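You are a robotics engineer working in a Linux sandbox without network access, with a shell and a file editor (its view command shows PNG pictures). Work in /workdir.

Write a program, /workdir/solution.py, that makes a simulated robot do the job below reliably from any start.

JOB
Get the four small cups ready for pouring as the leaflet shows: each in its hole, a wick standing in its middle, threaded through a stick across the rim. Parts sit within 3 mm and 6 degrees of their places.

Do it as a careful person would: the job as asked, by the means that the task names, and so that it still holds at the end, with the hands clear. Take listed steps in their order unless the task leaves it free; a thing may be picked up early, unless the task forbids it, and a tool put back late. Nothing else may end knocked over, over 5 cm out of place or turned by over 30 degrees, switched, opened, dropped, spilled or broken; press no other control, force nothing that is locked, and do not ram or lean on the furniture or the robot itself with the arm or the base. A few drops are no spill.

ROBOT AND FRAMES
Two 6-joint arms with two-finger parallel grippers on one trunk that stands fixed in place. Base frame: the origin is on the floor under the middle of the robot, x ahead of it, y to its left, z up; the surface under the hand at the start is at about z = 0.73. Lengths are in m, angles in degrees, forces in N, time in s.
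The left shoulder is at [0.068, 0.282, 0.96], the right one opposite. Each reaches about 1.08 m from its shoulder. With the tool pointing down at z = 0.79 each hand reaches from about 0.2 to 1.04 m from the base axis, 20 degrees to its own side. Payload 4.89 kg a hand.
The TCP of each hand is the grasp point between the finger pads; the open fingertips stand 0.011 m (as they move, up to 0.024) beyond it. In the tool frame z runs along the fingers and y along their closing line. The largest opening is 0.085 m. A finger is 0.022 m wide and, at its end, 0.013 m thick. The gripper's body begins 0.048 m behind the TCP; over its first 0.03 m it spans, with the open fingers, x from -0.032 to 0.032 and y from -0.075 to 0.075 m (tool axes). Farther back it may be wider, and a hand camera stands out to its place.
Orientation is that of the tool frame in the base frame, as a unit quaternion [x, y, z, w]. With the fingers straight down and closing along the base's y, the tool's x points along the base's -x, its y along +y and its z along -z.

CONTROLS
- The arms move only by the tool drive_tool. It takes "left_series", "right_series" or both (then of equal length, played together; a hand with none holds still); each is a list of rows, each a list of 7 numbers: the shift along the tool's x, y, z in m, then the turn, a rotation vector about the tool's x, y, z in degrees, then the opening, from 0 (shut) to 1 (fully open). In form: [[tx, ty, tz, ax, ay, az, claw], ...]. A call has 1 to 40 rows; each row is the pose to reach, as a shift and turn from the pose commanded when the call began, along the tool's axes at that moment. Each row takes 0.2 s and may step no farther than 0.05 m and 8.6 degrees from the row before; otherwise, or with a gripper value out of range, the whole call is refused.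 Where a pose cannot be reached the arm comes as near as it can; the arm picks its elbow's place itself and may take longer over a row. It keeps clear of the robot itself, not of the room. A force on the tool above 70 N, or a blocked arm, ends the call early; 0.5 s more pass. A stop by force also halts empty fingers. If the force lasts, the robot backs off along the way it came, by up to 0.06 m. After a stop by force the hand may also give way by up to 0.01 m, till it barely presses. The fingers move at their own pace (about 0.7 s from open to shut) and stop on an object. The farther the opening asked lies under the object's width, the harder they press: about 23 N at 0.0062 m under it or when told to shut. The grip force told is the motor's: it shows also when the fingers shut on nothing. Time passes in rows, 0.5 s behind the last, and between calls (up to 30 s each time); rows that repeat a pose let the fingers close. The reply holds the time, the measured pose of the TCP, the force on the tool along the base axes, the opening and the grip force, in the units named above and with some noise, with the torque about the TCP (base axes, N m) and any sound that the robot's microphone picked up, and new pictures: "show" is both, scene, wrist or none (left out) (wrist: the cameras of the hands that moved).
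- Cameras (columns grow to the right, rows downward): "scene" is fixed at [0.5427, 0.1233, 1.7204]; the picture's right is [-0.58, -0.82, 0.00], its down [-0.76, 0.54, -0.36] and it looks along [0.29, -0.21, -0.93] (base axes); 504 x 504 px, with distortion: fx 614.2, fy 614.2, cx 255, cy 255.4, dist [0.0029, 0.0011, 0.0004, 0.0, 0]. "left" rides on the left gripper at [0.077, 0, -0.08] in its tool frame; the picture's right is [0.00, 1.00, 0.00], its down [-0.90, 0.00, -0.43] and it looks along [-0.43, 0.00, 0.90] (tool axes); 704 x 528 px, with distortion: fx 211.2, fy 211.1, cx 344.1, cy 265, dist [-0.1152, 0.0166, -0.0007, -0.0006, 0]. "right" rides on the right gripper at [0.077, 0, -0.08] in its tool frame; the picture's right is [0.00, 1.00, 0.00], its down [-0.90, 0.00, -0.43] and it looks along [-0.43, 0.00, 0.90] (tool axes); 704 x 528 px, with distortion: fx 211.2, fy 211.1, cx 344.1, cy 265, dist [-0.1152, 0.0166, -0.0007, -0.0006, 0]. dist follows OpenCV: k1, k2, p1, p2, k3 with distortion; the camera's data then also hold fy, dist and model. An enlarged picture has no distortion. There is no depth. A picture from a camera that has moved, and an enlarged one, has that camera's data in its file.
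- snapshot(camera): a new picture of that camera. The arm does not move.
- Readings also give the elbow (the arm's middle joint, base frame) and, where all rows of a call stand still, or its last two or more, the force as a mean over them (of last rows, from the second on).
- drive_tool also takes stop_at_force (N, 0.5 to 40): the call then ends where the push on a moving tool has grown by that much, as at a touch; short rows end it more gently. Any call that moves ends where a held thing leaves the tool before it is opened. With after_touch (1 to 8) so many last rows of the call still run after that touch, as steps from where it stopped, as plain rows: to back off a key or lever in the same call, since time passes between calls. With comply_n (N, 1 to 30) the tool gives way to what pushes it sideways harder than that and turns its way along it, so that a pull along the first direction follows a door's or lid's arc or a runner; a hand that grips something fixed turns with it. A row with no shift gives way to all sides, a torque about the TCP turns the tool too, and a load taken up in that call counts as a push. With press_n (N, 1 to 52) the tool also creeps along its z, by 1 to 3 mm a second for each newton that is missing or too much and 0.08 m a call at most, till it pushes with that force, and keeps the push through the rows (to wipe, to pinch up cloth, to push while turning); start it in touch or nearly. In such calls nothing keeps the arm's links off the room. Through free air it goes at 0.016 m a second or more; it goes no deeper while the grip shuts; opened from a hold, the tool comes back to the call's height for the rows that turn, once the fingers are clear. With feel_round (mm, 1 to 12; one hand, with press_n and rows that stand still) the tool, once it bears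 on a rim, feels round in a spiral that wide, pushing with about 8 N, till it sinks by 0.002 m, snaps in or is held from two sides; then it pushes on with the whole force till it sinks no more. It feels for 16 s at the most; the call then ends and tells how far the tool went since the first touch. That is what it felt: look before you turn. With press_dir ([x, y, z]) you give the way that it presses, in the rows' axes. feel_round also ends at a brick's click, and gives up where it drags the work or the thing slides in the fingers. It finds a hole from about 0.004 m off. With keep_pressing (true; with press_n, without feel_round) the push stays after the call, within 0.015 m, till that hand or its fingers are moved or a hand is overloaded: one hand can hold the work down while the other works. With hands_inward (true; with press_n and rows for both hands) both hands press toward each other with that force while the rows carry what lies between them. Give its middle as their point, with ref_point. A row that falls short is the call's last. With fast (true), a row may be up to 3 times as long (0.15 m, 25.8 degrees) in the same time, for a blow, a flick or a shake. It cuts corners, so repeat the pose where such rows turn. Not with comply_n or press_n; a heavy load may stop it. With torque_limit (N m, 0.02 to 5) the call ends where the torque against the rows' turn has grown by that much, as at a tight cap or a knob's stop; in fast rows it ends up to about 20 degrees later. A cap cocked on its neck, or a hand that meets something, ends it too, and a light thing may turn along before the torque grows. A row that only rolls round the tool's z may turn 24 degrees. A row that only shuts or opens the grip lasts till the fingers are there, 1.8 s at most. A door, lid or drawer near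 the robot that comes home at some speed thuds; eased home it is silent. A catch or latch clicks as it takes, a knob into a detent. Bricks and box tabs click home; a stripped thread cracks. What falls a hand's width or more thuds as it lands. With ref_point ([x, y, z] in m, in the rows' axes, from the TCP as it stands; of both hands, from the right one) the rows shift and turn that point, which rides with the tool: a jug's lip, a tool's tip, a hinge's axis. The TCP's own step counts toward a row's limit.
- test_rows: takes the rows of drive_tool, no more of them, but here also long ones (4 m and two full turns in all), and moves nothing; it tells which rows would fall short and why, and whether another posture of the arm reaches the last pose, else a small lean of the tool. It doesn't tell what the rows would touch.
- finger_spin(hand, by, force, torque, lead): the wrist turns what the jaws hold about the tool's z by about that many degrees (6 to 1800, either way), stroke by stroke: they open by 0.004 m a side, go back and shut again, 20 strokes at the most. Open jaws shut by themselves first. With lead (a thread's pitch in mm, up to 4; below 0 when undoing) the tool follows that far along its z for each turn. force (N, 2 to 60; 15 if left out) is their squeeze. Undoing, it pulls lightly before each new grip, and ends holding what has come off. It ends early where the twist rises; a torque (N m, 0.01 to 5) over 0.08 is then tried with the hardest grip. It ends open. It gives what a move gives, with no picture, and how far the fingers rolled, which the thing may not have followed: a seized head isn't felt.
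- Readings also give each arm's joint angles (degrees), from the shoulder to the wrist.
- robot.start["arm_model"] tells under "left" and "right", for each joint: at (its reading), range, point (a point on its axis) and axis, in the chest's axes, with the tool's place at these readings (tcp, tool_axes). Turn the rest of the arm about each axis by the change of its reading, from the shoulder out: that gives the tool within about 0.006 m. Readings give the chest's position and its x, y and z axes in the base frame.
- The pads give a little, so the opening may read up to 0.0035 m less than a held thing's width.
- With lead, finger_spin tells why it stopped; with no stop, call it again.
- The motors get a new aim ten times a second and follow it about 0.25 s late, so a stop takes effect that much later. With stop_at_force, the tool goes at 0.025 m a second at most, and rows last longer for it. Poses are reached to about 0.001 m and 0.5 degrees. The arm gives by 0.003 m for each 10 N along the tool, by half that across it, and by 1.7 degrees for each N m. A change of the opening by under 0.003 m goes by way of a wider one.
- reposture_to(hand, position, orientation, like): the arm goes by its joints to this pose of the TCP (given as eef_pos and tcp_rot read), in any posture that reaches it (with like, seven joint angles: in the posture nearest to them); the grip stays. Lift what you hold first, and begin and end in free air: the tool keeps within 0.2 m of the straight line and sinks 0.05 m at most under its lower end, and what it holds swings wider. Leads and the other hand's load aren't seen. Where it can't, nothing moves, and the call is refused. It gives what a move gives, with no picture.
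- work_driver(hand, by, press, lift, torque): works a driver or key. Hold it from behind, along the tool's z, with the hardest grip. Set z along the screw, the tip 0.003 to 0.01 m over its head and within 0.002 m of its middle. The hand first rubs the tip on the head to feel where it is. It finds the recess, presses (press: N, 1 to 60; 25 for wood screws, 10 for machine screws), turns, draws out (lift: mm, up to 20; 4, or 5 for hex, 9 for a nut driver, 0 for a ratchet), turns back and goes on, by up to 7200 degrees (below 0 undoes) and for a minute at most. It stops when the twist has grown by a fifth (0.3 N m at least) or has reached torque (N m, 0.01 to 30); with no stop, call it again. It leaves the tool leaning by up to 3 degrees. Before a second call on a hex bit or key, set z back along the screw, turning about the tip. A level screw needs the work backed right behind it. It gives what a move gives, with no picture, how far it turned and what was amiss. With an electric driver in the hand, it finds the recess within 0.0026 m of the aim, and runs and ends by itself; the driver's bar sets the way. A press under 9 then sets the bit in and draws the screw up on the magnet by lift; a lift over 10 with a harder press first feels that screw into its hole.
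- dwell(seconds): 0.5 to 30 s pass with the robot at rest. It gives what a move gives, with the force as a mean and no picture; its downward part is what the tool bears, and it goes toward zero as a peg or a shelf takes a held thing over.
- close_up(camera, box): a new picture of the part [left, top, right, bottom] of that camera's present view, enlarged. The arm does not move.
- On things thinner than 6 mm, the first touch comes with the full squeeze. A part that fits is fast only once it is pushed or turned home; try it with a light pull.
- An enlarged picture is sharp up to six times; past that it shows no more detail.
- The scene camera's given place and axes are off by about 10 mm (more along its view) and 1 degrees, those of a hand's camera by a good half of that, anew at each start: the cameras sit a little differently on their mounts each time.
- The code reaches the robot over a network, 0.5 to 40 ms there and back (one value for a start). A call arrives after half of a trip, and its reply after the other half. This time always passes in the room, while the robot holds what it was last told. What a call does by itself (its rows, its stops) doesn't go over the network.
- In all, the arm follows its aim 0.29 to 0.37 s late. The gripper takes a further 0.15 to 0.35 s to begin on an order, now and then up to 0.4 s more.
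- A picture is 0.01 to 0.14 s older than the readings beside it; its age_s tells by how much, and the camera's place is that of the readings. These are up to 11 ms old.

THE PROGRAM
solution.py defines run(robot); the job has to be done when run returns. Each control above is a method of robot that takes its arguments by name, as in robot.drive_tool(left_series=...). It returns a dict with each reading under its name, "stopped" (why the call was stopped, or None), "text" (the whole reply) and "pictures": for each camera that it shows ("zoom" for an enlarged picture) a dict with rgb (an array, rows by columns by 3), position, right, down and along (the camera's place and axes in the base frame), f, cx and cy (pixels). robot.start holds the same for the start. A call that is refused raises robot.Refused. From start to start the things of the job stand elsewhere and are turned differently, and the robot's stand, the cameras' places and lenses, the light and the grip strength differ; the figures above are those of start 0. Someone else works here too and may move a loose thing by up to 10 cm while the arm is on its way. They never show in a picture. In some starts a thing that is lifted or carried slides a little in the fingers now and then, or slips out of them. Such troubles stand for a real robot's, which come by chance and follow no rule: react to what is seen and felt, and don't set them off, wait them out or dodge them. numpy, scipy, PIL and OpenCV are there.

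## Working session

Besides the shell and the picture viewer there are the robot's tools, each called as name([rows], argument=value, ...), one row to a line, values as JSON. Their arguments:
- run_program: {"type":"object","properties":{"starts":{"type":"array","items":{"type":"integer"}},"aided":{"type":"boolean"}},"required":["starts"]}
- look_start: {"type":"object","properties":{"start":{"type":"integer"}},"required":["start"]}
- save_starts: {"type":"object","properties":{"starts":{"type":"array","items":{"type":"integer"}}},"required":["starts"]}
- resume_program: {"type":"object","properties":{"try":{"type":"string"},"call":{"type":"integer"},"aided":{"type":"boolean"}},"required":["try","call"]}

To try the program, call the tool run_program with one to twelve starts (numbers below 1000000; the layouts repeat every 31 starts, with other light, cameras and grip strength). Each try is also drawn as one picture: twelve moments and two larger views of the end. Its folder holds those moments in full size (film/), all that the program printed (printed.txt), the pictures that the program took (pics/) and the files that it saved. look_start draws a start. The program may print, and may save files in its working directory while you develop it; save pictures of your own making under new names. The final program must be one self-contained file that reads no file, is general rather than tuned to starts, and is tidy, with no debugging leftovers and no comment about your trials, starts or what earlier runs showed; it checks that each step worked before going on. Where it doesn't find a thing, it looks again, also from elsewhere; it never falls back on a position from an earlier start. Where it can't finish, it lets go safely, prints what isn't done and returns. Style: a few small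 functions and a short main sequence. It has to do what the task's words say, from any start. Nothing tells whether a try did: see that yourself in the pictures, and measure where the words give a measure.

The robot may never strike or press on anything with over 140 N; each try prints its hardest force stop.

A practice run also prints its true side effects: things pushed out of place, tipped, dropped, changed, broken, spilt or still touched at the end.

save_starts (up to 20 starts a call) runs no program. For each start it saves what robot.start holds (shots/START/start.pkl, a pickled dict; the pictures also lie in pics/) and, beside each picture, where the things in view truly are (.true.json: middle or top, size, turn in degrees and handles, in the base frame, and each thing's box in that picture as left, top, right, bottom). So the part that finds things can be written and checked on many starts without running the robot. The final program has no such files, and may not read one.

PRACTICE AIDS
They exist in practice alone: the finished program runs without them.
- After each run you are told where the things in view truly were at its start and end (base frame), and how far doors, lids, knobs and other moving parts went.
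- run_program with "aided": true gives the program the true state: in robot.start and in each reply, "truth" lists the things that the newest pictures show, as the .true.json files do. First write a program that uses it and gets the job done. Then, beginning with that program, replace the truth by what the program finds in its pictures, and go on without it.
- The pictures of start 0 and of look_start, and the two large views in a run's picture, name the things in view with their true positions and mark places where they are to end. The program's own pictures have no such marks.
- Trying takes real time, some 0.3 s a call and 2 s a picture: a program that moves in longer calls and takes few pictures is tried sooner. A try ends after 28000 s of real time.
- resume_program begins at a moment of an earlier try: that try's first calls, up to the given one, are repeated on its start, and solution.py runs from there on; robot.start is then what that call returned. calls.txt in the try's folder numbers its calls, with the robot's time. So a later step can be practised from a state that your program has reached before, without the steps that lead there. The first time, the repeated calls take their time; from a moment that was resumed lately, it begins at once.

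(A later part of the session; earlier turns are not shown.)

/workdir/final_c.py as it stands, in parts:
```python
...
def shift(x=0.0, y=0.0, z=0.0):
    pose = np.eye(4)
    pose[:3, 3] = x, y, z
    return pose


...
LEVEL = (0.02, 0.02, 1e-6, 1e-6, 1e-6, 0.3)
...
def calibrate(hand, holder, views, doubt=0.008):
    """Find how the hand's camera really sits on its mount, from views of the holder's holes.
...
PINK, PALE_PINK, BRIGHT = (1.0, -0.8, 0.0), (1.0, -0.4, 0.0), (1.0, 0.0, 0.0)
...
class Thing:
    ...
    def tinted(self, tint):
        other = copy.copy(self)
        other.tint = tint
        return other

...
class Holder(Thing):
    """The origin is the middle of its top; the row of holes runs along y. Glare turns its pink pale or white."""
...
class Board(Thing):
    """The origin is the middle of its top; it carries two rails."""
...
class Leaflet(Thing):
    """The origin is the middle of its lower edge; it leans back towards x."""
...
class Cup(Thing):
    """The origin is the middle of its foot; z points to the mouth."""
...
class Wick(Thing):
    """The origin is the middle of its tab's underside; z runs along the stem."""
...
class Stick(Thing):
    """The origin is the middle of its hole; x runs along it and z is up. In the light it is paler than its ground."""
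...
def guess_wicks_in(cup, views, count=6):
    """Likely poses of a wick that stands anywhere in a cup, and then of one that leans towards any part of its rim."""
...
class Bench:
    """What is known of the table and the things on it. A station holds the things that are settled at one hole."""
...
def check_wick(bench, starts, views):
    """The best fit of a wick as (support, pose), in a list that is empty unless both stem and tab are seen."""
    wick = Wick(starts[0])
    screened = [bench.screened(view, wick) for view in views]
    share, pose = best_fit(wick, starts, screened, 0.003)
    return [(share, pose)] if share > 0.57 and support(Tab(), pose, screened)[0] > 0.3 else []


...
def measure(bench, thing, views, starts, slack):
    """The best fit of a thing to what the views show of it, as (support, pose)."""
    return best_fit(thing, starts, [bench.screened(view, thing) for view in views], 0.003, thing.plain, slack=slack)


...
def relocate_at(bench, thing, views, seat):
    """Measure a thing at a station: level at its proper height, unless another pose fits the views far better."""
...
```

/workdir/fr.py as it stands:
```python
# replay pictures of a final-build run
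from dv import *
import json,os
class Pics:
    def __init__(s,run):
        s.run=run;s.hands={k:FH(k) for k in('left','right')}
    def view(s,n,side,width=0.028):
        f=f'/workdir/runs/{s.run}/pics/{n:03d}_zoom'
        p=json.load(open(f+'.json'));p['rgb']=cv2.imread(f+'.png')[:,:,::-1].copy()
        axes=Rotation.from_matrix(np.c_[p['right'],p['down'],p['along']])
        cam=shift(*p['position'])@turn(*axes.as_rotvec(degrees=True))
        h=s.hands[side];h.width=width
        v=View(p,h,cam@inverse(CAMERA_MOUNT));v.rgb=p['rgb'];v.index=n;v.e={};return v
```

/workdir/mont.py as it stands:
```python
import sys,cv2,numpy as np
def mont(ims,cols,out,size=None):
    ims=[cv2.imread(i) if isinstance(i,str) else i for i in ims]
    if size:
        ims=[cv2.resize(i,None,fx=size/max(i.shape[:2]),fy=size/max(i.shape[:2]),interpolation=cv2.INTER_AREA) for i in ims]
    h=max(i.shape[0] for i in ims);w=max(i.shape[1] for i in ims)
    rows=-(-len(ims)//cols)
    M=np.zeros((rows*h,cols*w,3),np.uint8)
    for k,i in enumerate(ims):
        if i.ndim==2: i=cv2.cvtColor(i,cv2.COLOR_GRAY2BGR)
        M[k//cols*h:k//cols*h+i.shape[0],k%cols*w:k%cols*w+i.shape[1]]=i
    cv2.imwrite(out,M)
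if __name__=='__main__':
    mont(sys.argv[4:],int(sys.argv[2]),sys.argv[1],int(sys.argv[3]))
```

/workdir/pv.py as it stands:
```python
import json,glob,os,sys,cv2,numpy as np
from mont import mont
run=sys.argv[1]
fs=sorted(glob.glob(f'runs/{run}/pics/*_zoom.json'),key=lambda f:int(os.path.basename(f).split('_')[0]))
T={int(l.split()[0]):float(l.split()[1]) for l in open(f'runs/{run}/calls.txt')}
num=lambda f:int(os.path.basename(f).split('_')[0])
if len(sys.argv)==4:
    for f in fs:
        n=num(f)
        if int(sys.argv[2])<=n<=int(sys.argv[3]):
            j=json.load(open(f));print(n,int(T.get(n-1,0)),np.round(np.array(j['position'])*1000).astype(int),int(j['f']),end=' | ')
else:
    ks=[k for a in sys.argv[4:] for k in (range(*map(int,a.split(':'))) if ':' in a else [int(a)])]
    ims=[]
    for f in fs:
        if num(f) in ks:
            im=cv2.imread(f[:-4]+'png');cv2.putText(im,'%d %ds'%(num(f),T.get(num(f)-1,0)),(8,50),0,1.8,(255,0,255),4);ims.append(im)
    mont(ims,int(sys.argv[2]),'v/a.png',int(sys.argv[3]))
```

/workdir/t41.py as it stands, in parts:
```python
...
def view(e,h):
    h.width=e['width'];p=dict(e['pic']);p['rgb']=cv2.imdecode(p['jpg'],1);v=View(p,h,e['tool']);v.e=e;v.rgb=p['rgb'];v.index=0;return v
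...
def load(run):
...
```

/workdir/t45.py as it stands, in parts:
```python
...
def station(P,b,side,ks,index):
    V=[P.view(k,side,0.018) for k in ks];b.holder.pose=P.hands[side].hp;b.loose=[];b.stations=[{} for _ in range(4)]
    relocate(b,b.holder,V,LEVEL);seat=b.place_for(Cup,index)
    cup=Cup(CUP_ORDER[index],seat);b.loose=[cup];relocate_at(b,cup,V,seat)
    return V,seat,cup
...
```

run_program(starts=[1064,1065,1066,1067,1068,1069,1070])

```text
start 1064: the program ran to its end; ended at 722 s after 392 calls; force stops 0; side effects: none; picture: runs/038_start1064/film.png
truly, at the start (base frame, m): small paper cup middle [0.845, -0.046, 0.77], turned 0.0 degrees; long wick middle [0.72, 0.245, 0.784], turned 0.0 degrees; drilled craft stick middle [0.664, -0.339, 0.732], turned 92.0 degrees; small paper cup middle [0.845, 0.12, 0.77], turned 40.0 degrees; long wick middle [0.763, 0.197, 0.784], turned 0.0 degrees; drilled craft stick middle [0.75, -0.341, 0.737], turned 160.0 degrees; small paper cup middle [0.845, -0.129, 0.77], turned 80.0 degrees; long wick middle [0.806, 0.245, 0.784], turned 0.0 degrees; drilled craft stick middle [0.893, -0.262, 0.74], turned 153.0 degrees; small paper cup middle [0.845, 0.037, 0.77], turned 120.0 degrees; long wick middle [0.849, 0.197, 0.784], turned 0.0 degrees; drilled craft stick middle [0.92, -0.166, 0.732], turned -77.0 degrees; polka dot cup holder middle [0.737, -0.005, 0.753], turned -90.0 degrees; cup board middle [0.785, -0.02, 0.74], turned -90.0 degrees
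truly, at the end (base frame, m): small paper cup middle [0.737, 0.118, 0.778], turned 17.0 degrees; long wick middle [0.737, -0.129, 0.797], turned -27.0 degrees; drilled craft stick middle [0.737, 0.036, 0.811], turned 0.0 degrees; small paper cup middle [0.737, 0.037, 0.778], turned 41.0 degrees; long wick middle [0.737, -0.047, 0.797], turned -12.0 degrees; drilled craft stick middle [0.737, 0.12, 0.811], turned 180.0 degrees; small paper cup middle [0.736, -0.047, 0.778], turned 95.0 degrees; long wick middle [0.737, 0.119, 0.797], turned -12.0 degrees; drilled craft stick middle [0.737, -0.046, 0.811], turned -180.0 degrees; small paper cup middle [0.737, -0.129, 0.778], turned 107.0 degrees; long wick middle [0.737, 0.037, 0.797], turned -12.0 degrees; drilled craft stick middle [0.736, -0.13, 0.811], turned 180.0 degrees; door middle [0.05, -0.672, 0.999], turned to 0.0 degrees (shut 0.0, open 100.0)
truly, parts that move: door turns from 0 (shut) to 100 (open) degrees: 0 at the start, 0 to 0 on the way, 0 at the end

start 1065: the program ran to its end; ended at 2840 s after 1326 calls; force stops 0; side effects: none; picture: runs/038_start1065/film.png
truly, at the start (base frame, m): small paper cup middle [0.895, -0.146, 0.77], turned 0.0 degrees; long wick middle [0.77, 0.145, 0.784], turned 0.0 degrees; drilled craft stick middle [0.711, -0.371, 0.737], turned 49.0 degrees; small paper cup middle [0.895, 0.02, 0.77], turned 40.0 degrees; long wick middle [0.813, 0.097, 0.784], turned 0.0 degrees; drilled craft stick middle [0.958, -0.25, 0.732], turned -85.0 degrees; small paper cup middle [0.895, -0.229, 0.77], turned 80.0 degrees; long wick middle [0.856, 0.145, 0.784], turned 0.0 degrees; drilled craft stick middle [0.711, -0.437, 0.732], turned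 -104.0 degrees; small paper cup middle [0.895, -0.063, 0.77], turned 120.0 degrees; long wick middle [0.899, 0.097, 0.784], turned 0.0 degrees; drilled craft stick middle [0.999, -0.391, 0.732], turned -169.0 degrees
truly, at the end (base frame, m): small paper cup middle [0.788, 0.02, 0.778], turned 7.0 degrees; long wick middle [0.787, -0.147, 0.797], turned -25.0 degrees; drilled craft stick middle [0.787, 0.019, 0.811], turned 0.0 degrees; small paper cup middle [0.787, -0.063, 0.778], turned 40.0 degrees; long wick middle [0.786, -0.229, 0.797], turned -12.0 degrees; drilled craft stick middle [0.958, -0.25, 0.732], turned -85.0 degrees; small paper cup middle [0.787, -0.147, 0.778], turned 94.0 degrees; long wick middle [0.788, 0.02, 0.797], turned -11.0 degrees; drilled craft stick middle [0.711, -0.437, 0.732], turned -104.0 degrees; small paper cup middle [0.787, -0.23, 0.778], turned 119.0 degrees; long wick middle [0.787, -0.064, 0.797], turned -12.0 degrees; drilled craft stick middle [0.787, -0.066, 0.811], turned 173.0 degrees
Looking again: the right hand was stopped: stopped in row 10 (right hand): the held thing left the tool; the commanded pose is now the measured one.
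Looking again: the stick is not in the fingers as it was.
Looking again: no wick is found that can be taken.
Looking again: no wick is found that can be taken.
Looking again: no wick is found that can be taken.
Looking again: no wick is found that can be taken.
Looking again: no wick is found that can be taken.
Looking again: no wick is found that can be taken.
Looking again: no wick is found that can be taken.
Looking again: no wick is found that can be taken.
Looking again: no wick is found that can be taken.
Giving up: no wick is found that can be taken.
Not done: the wick at the green cup's hole.
Not done: the stick at the green cup's hole.
Not done: the stick at the blue cup's hole.
Not done: the stick at the yellow cup's hole.

start 1066: the program ran to its end; ended at 712 s after 416 calls; force stops 0; side effects: none; picture: runs/038_start1066/film.png
truly, at the start (base frame, m): small paper cup middle [0.922, -0.01, 0.761], turned -1.0 degrees; long wick middle [0.72, 0.295, 0.784], turned 0.0 degrees; drilled craft stick middle [0.684, -0.299, 0.732], turned 10.0 degrees; small paper cup middle [0.831, 0.189, 0.77], turned 11.0 degrees; long wick middle [0.763, 0.247, 0.784], turned 0.0 degrees; drilled craft stick middle [0.791, -0.292, 0.737], turned -27.0 degrees; small paper cup middle [0.845, -0.079, 0.77], turned 80.0 degrees; long wick middle [0.806, 0.295, 0.784], turned 0.0 degrees; drilled craft stick middle [0.881, -0.193, 0.74], turned -167.0 degrees; small paper cup middle [0.904, 0.072, 0.767], turned -106.0 degrees; long wick middle [0.849, 0.247, 0.784], turned 0.0 degrees; drilled craft stick middle [0.885, -0.3, 0.737], turned -56.0 degrees; polka dot cup holder middle [0.737, 0.045, 0.753], turned -90.0 degrees; cup board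 middle [0.785, 0.03, 0.74], turned -90.0 degrees
truly, at the end (base frame, m): small paper cup middle [0.737, 0.169, 0.778], turned -4.0 degrees; long wick middle [0.736, 0.086, 0.797], turned -12.0 degrees; drilled craft stick middle [0.739, 0.004, 0.811], turned 0.0 degrees; small paper cup middle [0.736, 0.086, 0.778], turned 23.0 degrees; long wick middle [0.736, -0.079, 0.797], turned -12.0 degrees; drilled craft stick middle [0.737, 0.086, 0.811], turned 0.0 degrees; small paper cup middle [0.738, 0.003, 0.778], turned 82.0 degrees; long wick middle [0.739, 0.004, 0.797], turned -12.0 degrees; drilled craft stick middle [0.737, -0.079, 0.811], turned 180.0 degrees; small paper cup middle [0.737, -0.079, 0.778], turned -107.0 degrees; long wick middle [0.737, 0.169, 0.797], turned 3.0 degrees; drilled craft stick middle [0.737, 0.168, 0.811], turned 0.0 degrees; door middle [0.05, -0.622, 0.999], turned to 0.0 degrees (shut 0.0, open 100.0)
truly, parts that move: door turns from 0 (shut) to 100 (open) degrees: 0 at the start, 0 to 0 on the way, 0 at the end

start 1067: the program ran to its end; ended at 1022 s after 573 calls; force stops 0; side effects: none; picture: runs/038_start1067/film.png
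truly, at the start (base frame, m): small paper cup middle [0.845, 0.003, 0.77], turned 0.0 degrees; long wick middle [0.72, 0.295, 0.784], turned 0.0 degrees; drilled craft stick middle [0.677, -0.286, 0.732], turned -38.0 degrees; small paper cup middle [0.845, 0.169, 0.77], turned 40.0 degrees; long wick middle [0.763, 0.247, 0.784], turned 0.0 degrees; drilled craft stick middle [0.923, -0.084, 0.732], turned -93.0 degrees; small paper cup middle [0.857, -0.092, 0.77], turned -179.0 degrees; long wick middle [0.806, 0.295, 0.784], turned 0.0 degrees; drilled craft stick middle [0.907, -0.21, 0.738], turned 22.0 degrees; small paper cup middle [0.845, 0.086, 0.77], turned 120.0 degrees; long wick middle [0.849, 0.247, 0.784], turned 0.0 degrees; drilled craft stick middle [0.925, -0.326, 0.732], turned 71.0 degrees; polka dot cup holder middle [0.737, 0.045, 0.753], turned -90.0 degrees; cup board middle [0.785, 0.03, 0.74], turned -90.0 degrees
truly, at the end (base frame, m): small paper cup middle [0.736, 0.168, 0.778], turned 14.0 degrees; long wick middle [0.736, 0.087, 0.797], turned -12.0 degrees; drilled craft stick middle [0.735, 0.086, 0.811], turned 1.0 degrees; small paper cup middle [0.736, 0.086, 0.778], turned 41.0 degrees; long wick middle [0.737, 0.169, 0.797], turned 23.0 degrees; drilled craft stick middle [0.737, -0.08, 0.811], turned 180.0 degrees; small paper cup middle [0.738, 0.003, 0.778], turned 176.0 degrees; long wick middle [0.736, -0.079, 0.797], turned -12.0 degrees; drilled craft stick middle [0.737, 0.169, 0.811], turned -1.0 degrees; small paper cup middle [0.736, -0.08, 0.778], turned 123.0 degrees; long wick middle [0.737, 0.003, 0.797], turned -12.0 degrees; drilled craft stick middle [0.738, 0.004, 0.811], turned -1.0 degrees;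 door middle [0.05, -0.622, 0.999], turned to 0.0 degrees (shut 0.0, open 100.0)
truly, parts that move: door turns from 0 (shut) to 100 (open) degrees: 0 at the start, 0 to 0 on the way, 0 at the end
Looking again: the blue cup is not where it was.
Looking again: the right hand was stopped: stopped in row 8 (right hand): the held thing left the tool; the commanded pose is now the measured one.

start 1068: the program ran to its end; ended at 1078 s after 581 calls; force stops 0; side effects: none; picture: runs/038_start1068/film.png
truly, at the start (base frame, m): small paper cup middle [0.895, -0.096, 0.77], turned 0.0 degrees; long wick middle [0.77, 0.195, 0.784], turned 0.0 degrees; drilled craft stick middle [0.741, -0.397, 0.737], turned -137.0 degrees; small paper cup middle [0.895, 0.07, 0.77], turned 40.0 degrees; long wick middle [0.813, 0.147, 0.784], turned 0.0 degrees; drilled craft stick middle [0.915, -0.369, 0.74], turned -7.0 degrees; small paper cup middle [0.954, -0.231, 0.767], turned 86.0 degrees; long wick middle [0.856, 0.195, 0.784], turned 0.0 degrees; drilled craft stick middle [0.859, -0.31, 0.752], turned -90.0 degrees; small paper cup middle [0.956, -0.019, 0.766], turned 78.0 degrees; long wick middle [0.899, 0.147, 0.784], turned 0.0 degrees; drilled craft stick middle [0.952, -0.308, 0.739], turned 19.0 degrees; polka dot cup holder middle [0.787, -0.055, 0.753], turned -90.0 degrees; cup board middle [0.835, -0.07, 0.74], turned -90.0 degrees
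truly, at the end (base frame, m): small paper cup middle [0.786, 0.07, 0.778], turned 7.0 degrees; long wick middle [0.786, 0.07, 0.797], turned -12.0 degrees; drilled craft stick middle [0.787, -0.097, 0.811], turned 180.0 degrees; small paper cup middle [0.787, -0.012, 0.778], turned 42.0 degrees; long wick middle [0.787, -0.179, 0.797], turned -27.0 degrees; drilled craft stick middle [0.788, -0.179, 0.811], turned 0.0 degrees; small paper cup middle [0.788, -0.096, 0.778], turned 173.0 degrees; long wick middle [0.787, -0.095, 0.797], turned -13.0 degrees; drilled craft stick middle [0.788, 0.071, 0.811], turned 180.0 degrees; small paper cup middle [0.788, -0.179, 0.778], turned 64.0 degrees; long wick middle [0.787, -0.013, 0.797], turned -12.0 degrees; drilled craft stick middle [0.787, -0.014, 0.811], turned 0.0 degrees; door middle [0.1, -0.722, 0.999], turned to 0.0 degrees (shut 0.0, open 100.0)
truly, parts that move: door turns from 0 (shut) to 100 (open) degrees: 0 at the start, 0 to 0 on the way, 0 at the end
Looking again: the right hand was stopped: stopped in row 5 (right hand): the held thing left the tool; the commanded pose is now the measured one.
Looking again: the blue cup is not in the fingers as it was.

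start 1069: the program ran to its end; ended at 711 s after 390 calls; force stops 0; side effects: none; picture: runs/038_start1069/film.png
truly, at the start (base frame, m): small paper cup middle [0.929, -0.202, 0.761], turned -89.0 degrees; long wick middle [0.72, 0.145, 0.784], turned 0.0 degrees; drilled craft stick middle [0.669, -0.396, 0.738], turned -57.0 degrees; small paper cup middle [0.845, 0.02, 0.77], turned 40.0 degrees; long wick middle [0.763, 0.097, 0.784], turned 0.0 degrees; drilled craft stick middle [0.939, -0.406, 0.732], turned 120.0 degrees; small paper cup middle [0.838, -0.197, 0.77], turned -166.0 degrees; long wick middle [0.806, 0.145, 0.784], turned 0.0 degrees; drilled craft stick middle [0.849, -0.449, 0.732], turned -17.0 degrees; small paper cup middle [0.884, -0.087, 0.77], turned 106.0 degrees; long wick middle [0.849, 0.097, 0.784], turned 0.0 degrees; drilled craft stick middle [0.9, -0.442, 0.737], turned -27.0 degrees; polka dot cup holder middle [0.737, -0.105, 0.753], turned -90.0 degrees; cup board middle [0.785, -0.12, 0.74], turned -90.0 degrees
truly, at the end (base frame, m): small paper cup middle [0.737, 0.02, 0.778], turned -73.0 degrees; long wick middle [0.737, -0.147, 0.797], turned -19.0 degrees; drilled craft stick middle [0.737, 0.02, 0.811], turned -1.0 degrees; small paper cup middle [0.736, -0.064, 0.778], turned 41.0 degrees; long wick middle [0.737, 0.02, 0.797], turned -4.0 degrees; drilled craft stick middle [0.737, -0.063, 0.811], turned -180.0 degrees; small paper cup middle [0.737, -0.147, 0.778], turned -148.0 degrees; long wick middle [0.737, -0.064, 0.797], turned -12.0 degrees; drilled craft stick middle [0.737, -0.23, 0.811], turned 0.0 degrees; small paper cup middle [0.736, -0.23, 0.778],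 turned 123.0 degrees; long wick middle [0.736, -0.23, 0.797], turned -27.0 degrees; drilled craft stick middle [0.737, -0.147, 0.811], turned 0.0 degrees

start 1070: the program ran to its end; ended at 762 s after 403 calls; force stops 0; side effects: none; picture: runs/038_start1070/film.png
truly, at the start (base frame, m): small paper cup middle [0.845, -0.046, 0.77], turned 0.0 degrees; long wick middle [0.72, 0.245, 0.784], turned 0.0 degrees; drilled craft stick middle [0.713, -0.26, 0.752], turned -90.0 degrees; small paper cup middle [0.845, 0.12, 0.77], turned 40.0 degrees; long wick middle [0.763, 0.197, 0.784], turned 0.0 degrees; drilled craft stick middle [0.65, -0.342, 0.737], turned -147.0 degrees; small paper cup middle [0.877, -0.178, 0.77], turned 49.0 degrees; long wick middle [0.806, 0.245, 0.784], turned 0.0 degrees; drilled craft stick middle [0.668, -0.271, 0.738], turned 126.0 degrees; small paper cup middle [0.845, 0.037, 0.77], turned 120.0 degrees; long wick middle [0.849, 0.197, 0.784], turned 0.0 degrees; drilled craft stick middle [0.948, -0.331, 0.732], turned -74.0 degrees; polka dot cup holder middle [0.737, -0.005, 0.753], turned -90.0 degrees; cup board middle [0.785, -0.02, 0.74], turned -90.0 degrees
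truly, at the end (base frame, m): small paper cup middle [0.737, 0.119, 0.778], turned 17.0 degrees; long wick middle [0.737, -0.129, 0.797], turned -26.0 degrees; drilled craft stick middle [0.738, 0.036, 0.811], turned 180.0 degrees; small paper cup middle [0.737, 0.037, 0.778], turned 43.0 degrees; long wick middle [0.737, 0.119, 0.797], turned -12.0 degrees; drilled craft stick middle [0.736, 0.12, 0.811], turned -180.0 degrees; small paper cup middle [0.737, -0.047, 0.778], turned 63.0 degrees; long wick middle [0.737, 0.037, 0.797], turned -12.0 degrees; drilled craft stick middle [0.738, -0.13, 0.811], turned 180.0 degrees; small paper cup middle [0.737, -0.13, 0.778], turned 109.0 degrees; long wick middle [0.736, -0.046, 0.797], turned -11.0 degrees; drilled craft stick middle [0.736, -0.047, 0.811], turned 0.0 degrees; door middle [0.05, -0.672, 0.999], turned to 0.0 degrees (shut 0.0, open 100.0)
truly, parts that move: door turns from 0 (shut) to 100 (open) degrees: 0 at the start, 0 to 0 on the way, 0 at the end
```

```bash
cd /workdir; cmp solution.py final_c.py; cat endpics.py; python3 endpics.py 037_start1059 037_start1061 037_start1062 037_start1063 038_start1064 038_start1066 038_start1067 038_start1068 038_start1069 038_start1070; python3 pv.py 038_start1065 300 520
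```

```text
import glob,sys,cv2,numpy as np
rows=[]
for r in sys.argv[1:]:
    P=sorted(glob.glob(f'runs/{r}/pics/*zoom*.png'),key=lambda p:int(p.split('/')[-1].split('_')[0]))[-8:][::2]
    row=[]
    for p in P:
        im=cv2.imread(p);h,w=im.shape[:2];s=min(h,w);im=im[(h-s)//2:(h+s)//2,(w-s)//2:(w+s)//2];row.append(cv2.resize(im,(245,245),interpolation=cv2.INTER_AREA))
    row=np.hstack(row);cv2.putText(row,r[-4:],(4,22),0,0.8,(255,0,255),2);rows.append(row)
if len(rows)%2: rows.append(rows[0]*0)
cv2.imwrite('v/ends.png',np.vstack([np.hstack([a,np.zeros((245,12,3),np.uint8),b]) for a,b in zip(rows[::2],rows[1::2])]))
304 576 [ 703 -132  972] 538 | 306 582 [750 -70 972] 536 | 310 589 [ 715 -166  947] 1237 | 318 601 [ 714 -166 1025] 968 | 321 605 [ 709 -166  988] 672 | 327 618 [ 765 -199  982] 525 | 329 621 [ 736 -124  984] 559 | 334 627 [814 122 919] 1111 | 339 637 [ 812  120 1012] 909 | 342 646 [708 -17 973] 578 | 350 660 [723 -68 981] 514 | 352 662 [767   0 981] 507 | 355 665 [782 166 935] 1238 | 360 677 [ 783  167 1029] 1029 | 363 685 [720  60 988] 665 | 372 702 [772  73 984] 512 | 374 705 [734   3 983] 521 | 377 710 [ 634 -337  953] 959 | 379 712 [ 638 -417  953] 949 | 382 714 [ 643 -426  856] 691 | 388 722 [ 634 -418  958] 617 | 390 725 [748 -20 971] 1189 | 392 729 [748  60 971] 1191 | 395 730 [710  18 958] 647 | 401 743 [775 -36 983] 493 | 403 745 [733  33 981] 501 | 405 747 [ 903 -356  944] 852 | 407 749 [ 906 -434  943] 845 | 411 753 [ 909 -409  837] 738 | 416 759 [ 910 -408  940] 695 | 418 761 [ 697 -100  952] 962 | 420 766 [697 -20 954] 971 | 423 773 [695 -64 936] 709 | 428 777 [694 -64 937] 709 | 435 816 [774 -36 982] 492 | 437 818 [734  34 985] 509 | 440 820 [735 -46 982] 523 | 442 822 [ 769 -119  982] 507 | 444 824 [ 738 -123  984] 549 | 446 833 [ 764 -198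  982] 529 | 448 835 [ 739 -202  981] 584 | 450 838 [ 759 -278  983] 558 | 452 840 [ 824 -206 1034] 373 | 454 842 [ 822 -355 1036] 377 | 456 844 [ 824 -504 1034] 373 | 458 876 [ 796 -504  976] 272 | 460 878 [ 796 -352  974] 268 | 462 881 [ 794 -206  973] 268 | 465 883 [ 784   -3 1023] 351 | 467 885 [ 824  146 1034] 378 | 470 891 [ 822  296 1034] 382 | 472 896 [797 295 976] 275 | 474 898 [798 144 975] 270 | 476 900 [798  -6 974] 269 | 478 903 [ 691 -111 1023] 350 | 481 907 [ 734   34 1035] 381 | 483 938 [ 733  183 1034] 379 | 485 942 [707 185 976] 275 | 487 944 [706  34 976] 275 | 489 946 [ 705 -113  976] 277 | 492 948 [ 732  -96 1034] 379 | 494 954 [ 732 -246 1032] 375 | 496 956 [ 733 -394 1033] 372 | 498 958 [ 706 -395  974] 268 | 500 960 [ 706 -246  974] 269 | 502 963 [706 -93 974] 266 | 505 967 [ 782 -156 1034] 376 | 507 969 [ 782 -304 1034] 376 | 509 971 [ 784 -455 1034] 373 | 511 973 [ 758 -454  974] 266 | 513 978 [ 757 -305  975] 269 | 515 981 [ 755 -154  973] 267 | 518 986 [ 742  -54 1021] 349 | 520 988 [ 782   95 1034] 379 | 
```

View /workdir/v/ends.png

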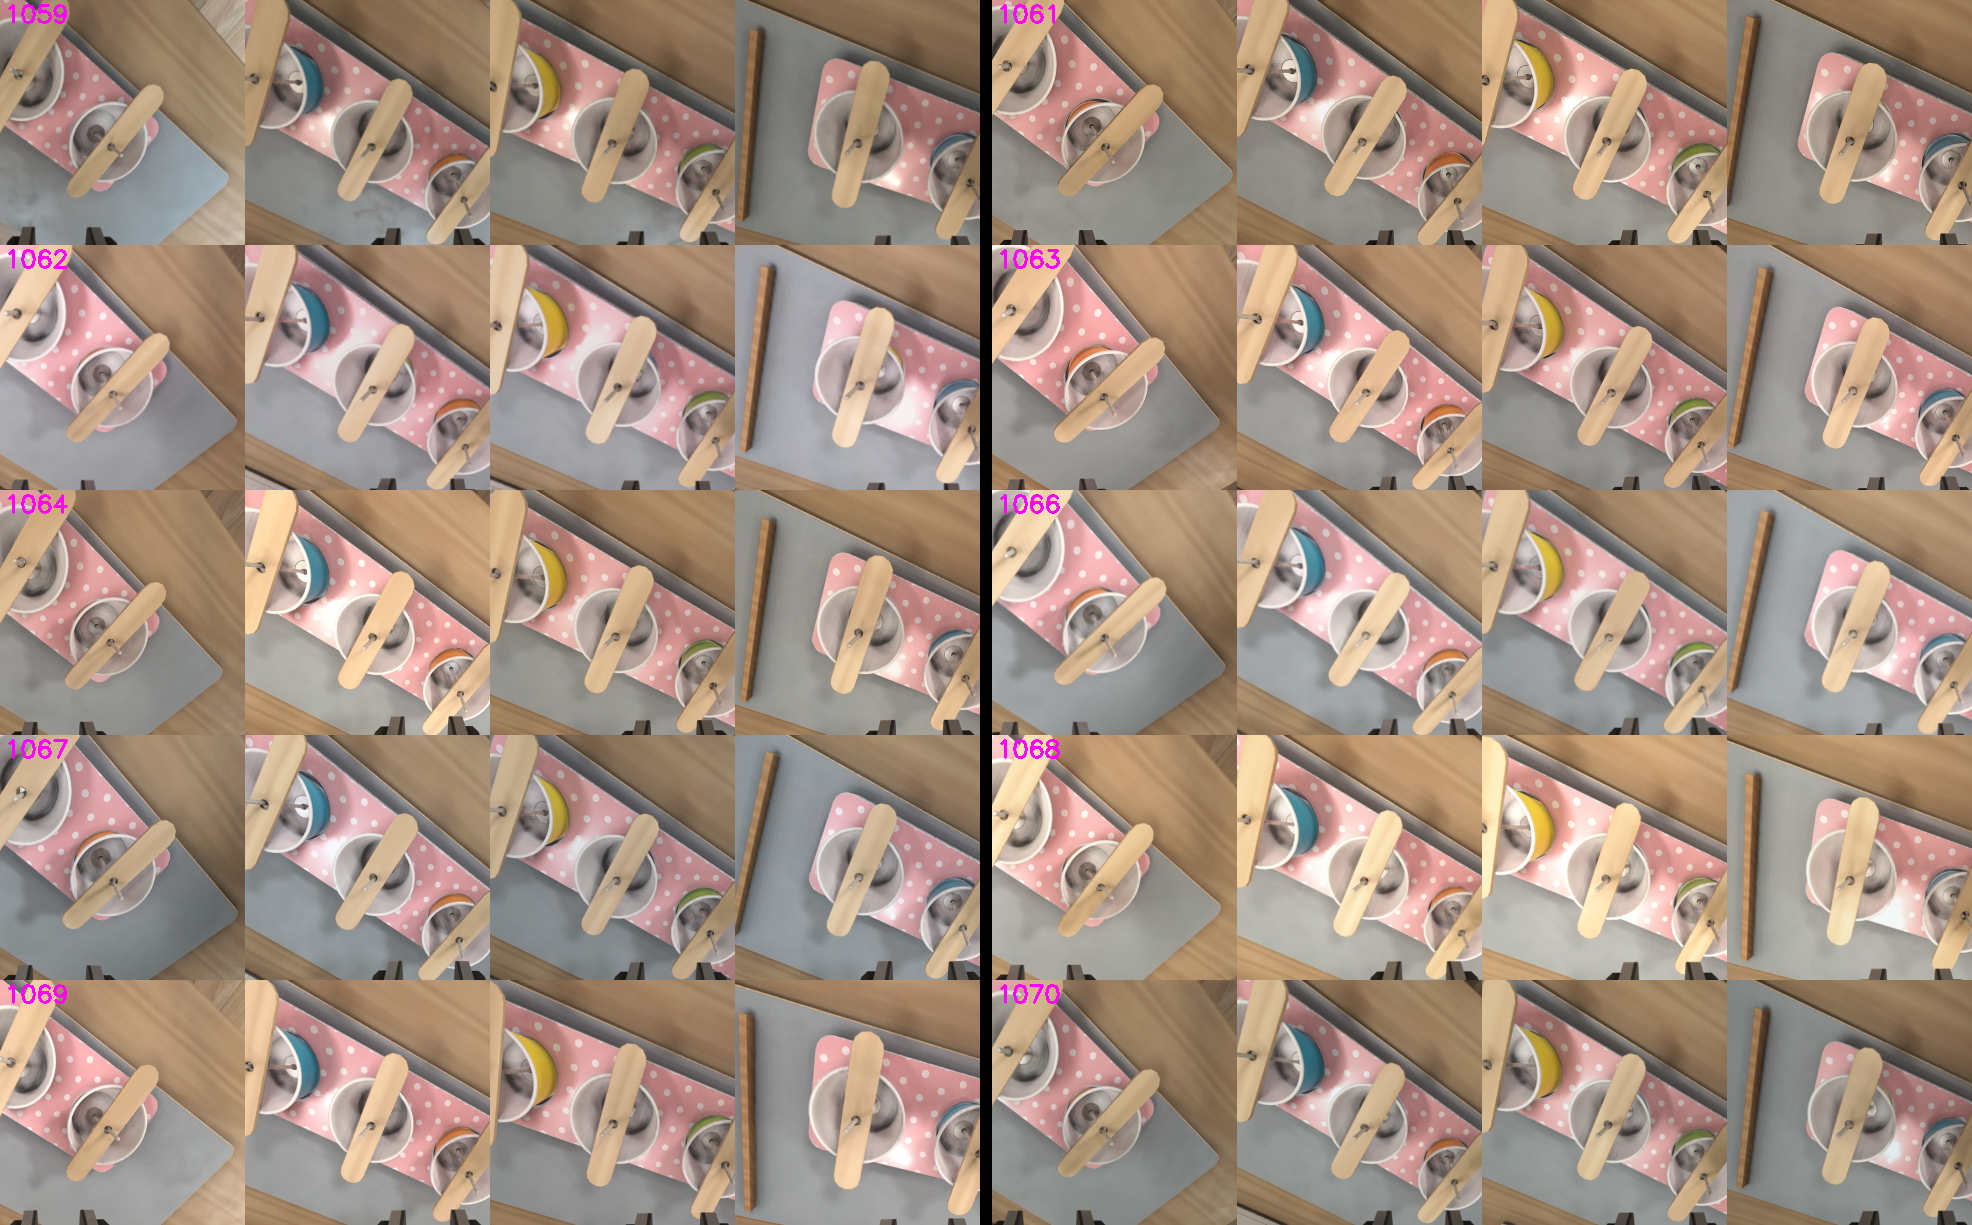

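```bash
cd /workdir && python3 pv.py 038_start1065 3 520 411:443
```

```text
(no output)
```

View /workdir/v/a.png

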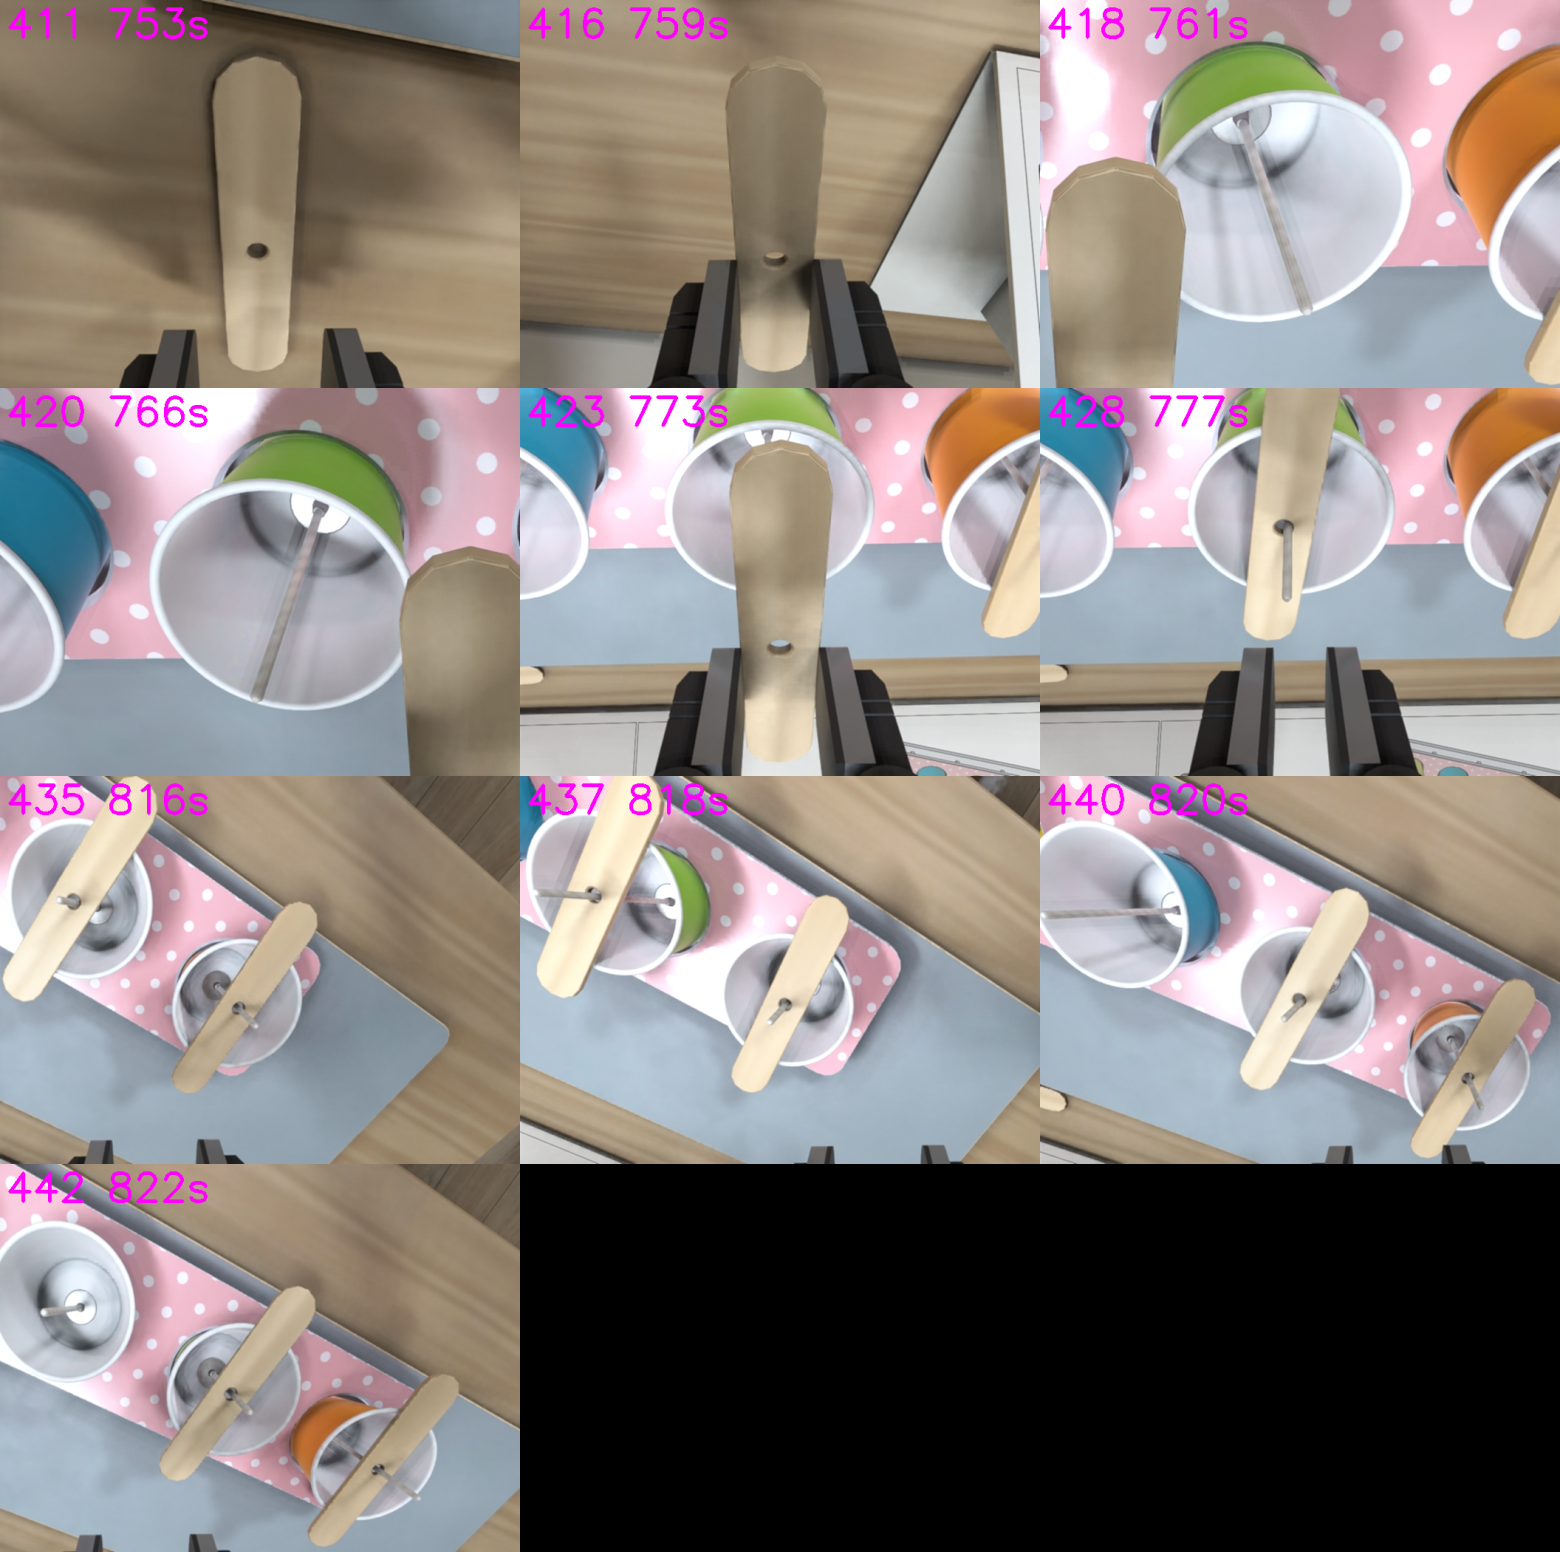

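```bash
cd /workdir && cat > t51.py <<'EOF'
from t45 import *
num=lambda f:int(os.path.basename(f).split('_')[0])
run='038_start1065';d='runs/'+run
fs=sorted(glob.glob(d+'/pics/*_zoom.json'),key=num);J=[json.load(open(f)) for f in fs];N=list(map(num,fs))
P=Pics(run)
b=Bench.__new__(Bench);b.hands=list(P.hands.values());b.holder,b.board,b.leaflet=Holder(),Board(),Leaflet();b.loose=[];b.stations=[{} for _ in range(4)];b.at_work=None
for side,ks in(('left',N[1:5]),('right',N[5:9])):
    V=[P.view(k,side,0.085) for k in ks];h=P.hands[side]
    b.holder.pose=shift(0.787,-0.105,0.767)
    s,h.mount_error,h.hp=max([calibrate(h,b.holder.tinted(t),V) for t in (PINK,BRIGHT)],key=lambda r:r[0]);print(side,s)
V,seat,cup=station(P,b,'right',(440,442),1)
w=Wick(seat@shift(z=Cup.floor));b.loose.append(w)
print('stick unknown: level %.2f'%measure(b,w,V,[w.pose],LEVEL)[0],relocate_at(b,w,V,seat),(w.middle-seat[:3,3])*1000,pp(w.pose))
s=Stick(seat@shift(z=Stick.rise));b.loose.append(s)
print('stick',relocate_at(b,s,V,seat),(s.middle-seat[:3,3])*1000,pp(s.pose))
w.pose=seat@shift(z=Cup.floor)
print('stick known: level %.2f'%measure(b,w,V,[w.pose],LEVEL)[0],relocate_at(b,w,V,seat),(w.middle-seat[:3,3])*1000,pp(w.pose))
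b.loose=[cup,s];print('look into',[('%.2f'%a,pp(p)) for a,p in check_wick(b,guess_wicks_in(cup,V),V)])
EOF
python3 t51.py
```

```text
left 0.5689400042646365
right 0.6031008652008101
stick unknown: level 0.38 False [ 0.    0.   38.75] 787.3 -63.5 752.0 yaw -0.07 tilt 0.0
stick True [-1.07 -2.32 63.5 ] 786.2 -65.9 810.5 yaw -7.45 tilt 0.0
stick known: level 0.64 True [-0.48 -1.39 38.75] 786.8 -64.9 752.0 yaw -0.07 tilt 0.0
look into []
```

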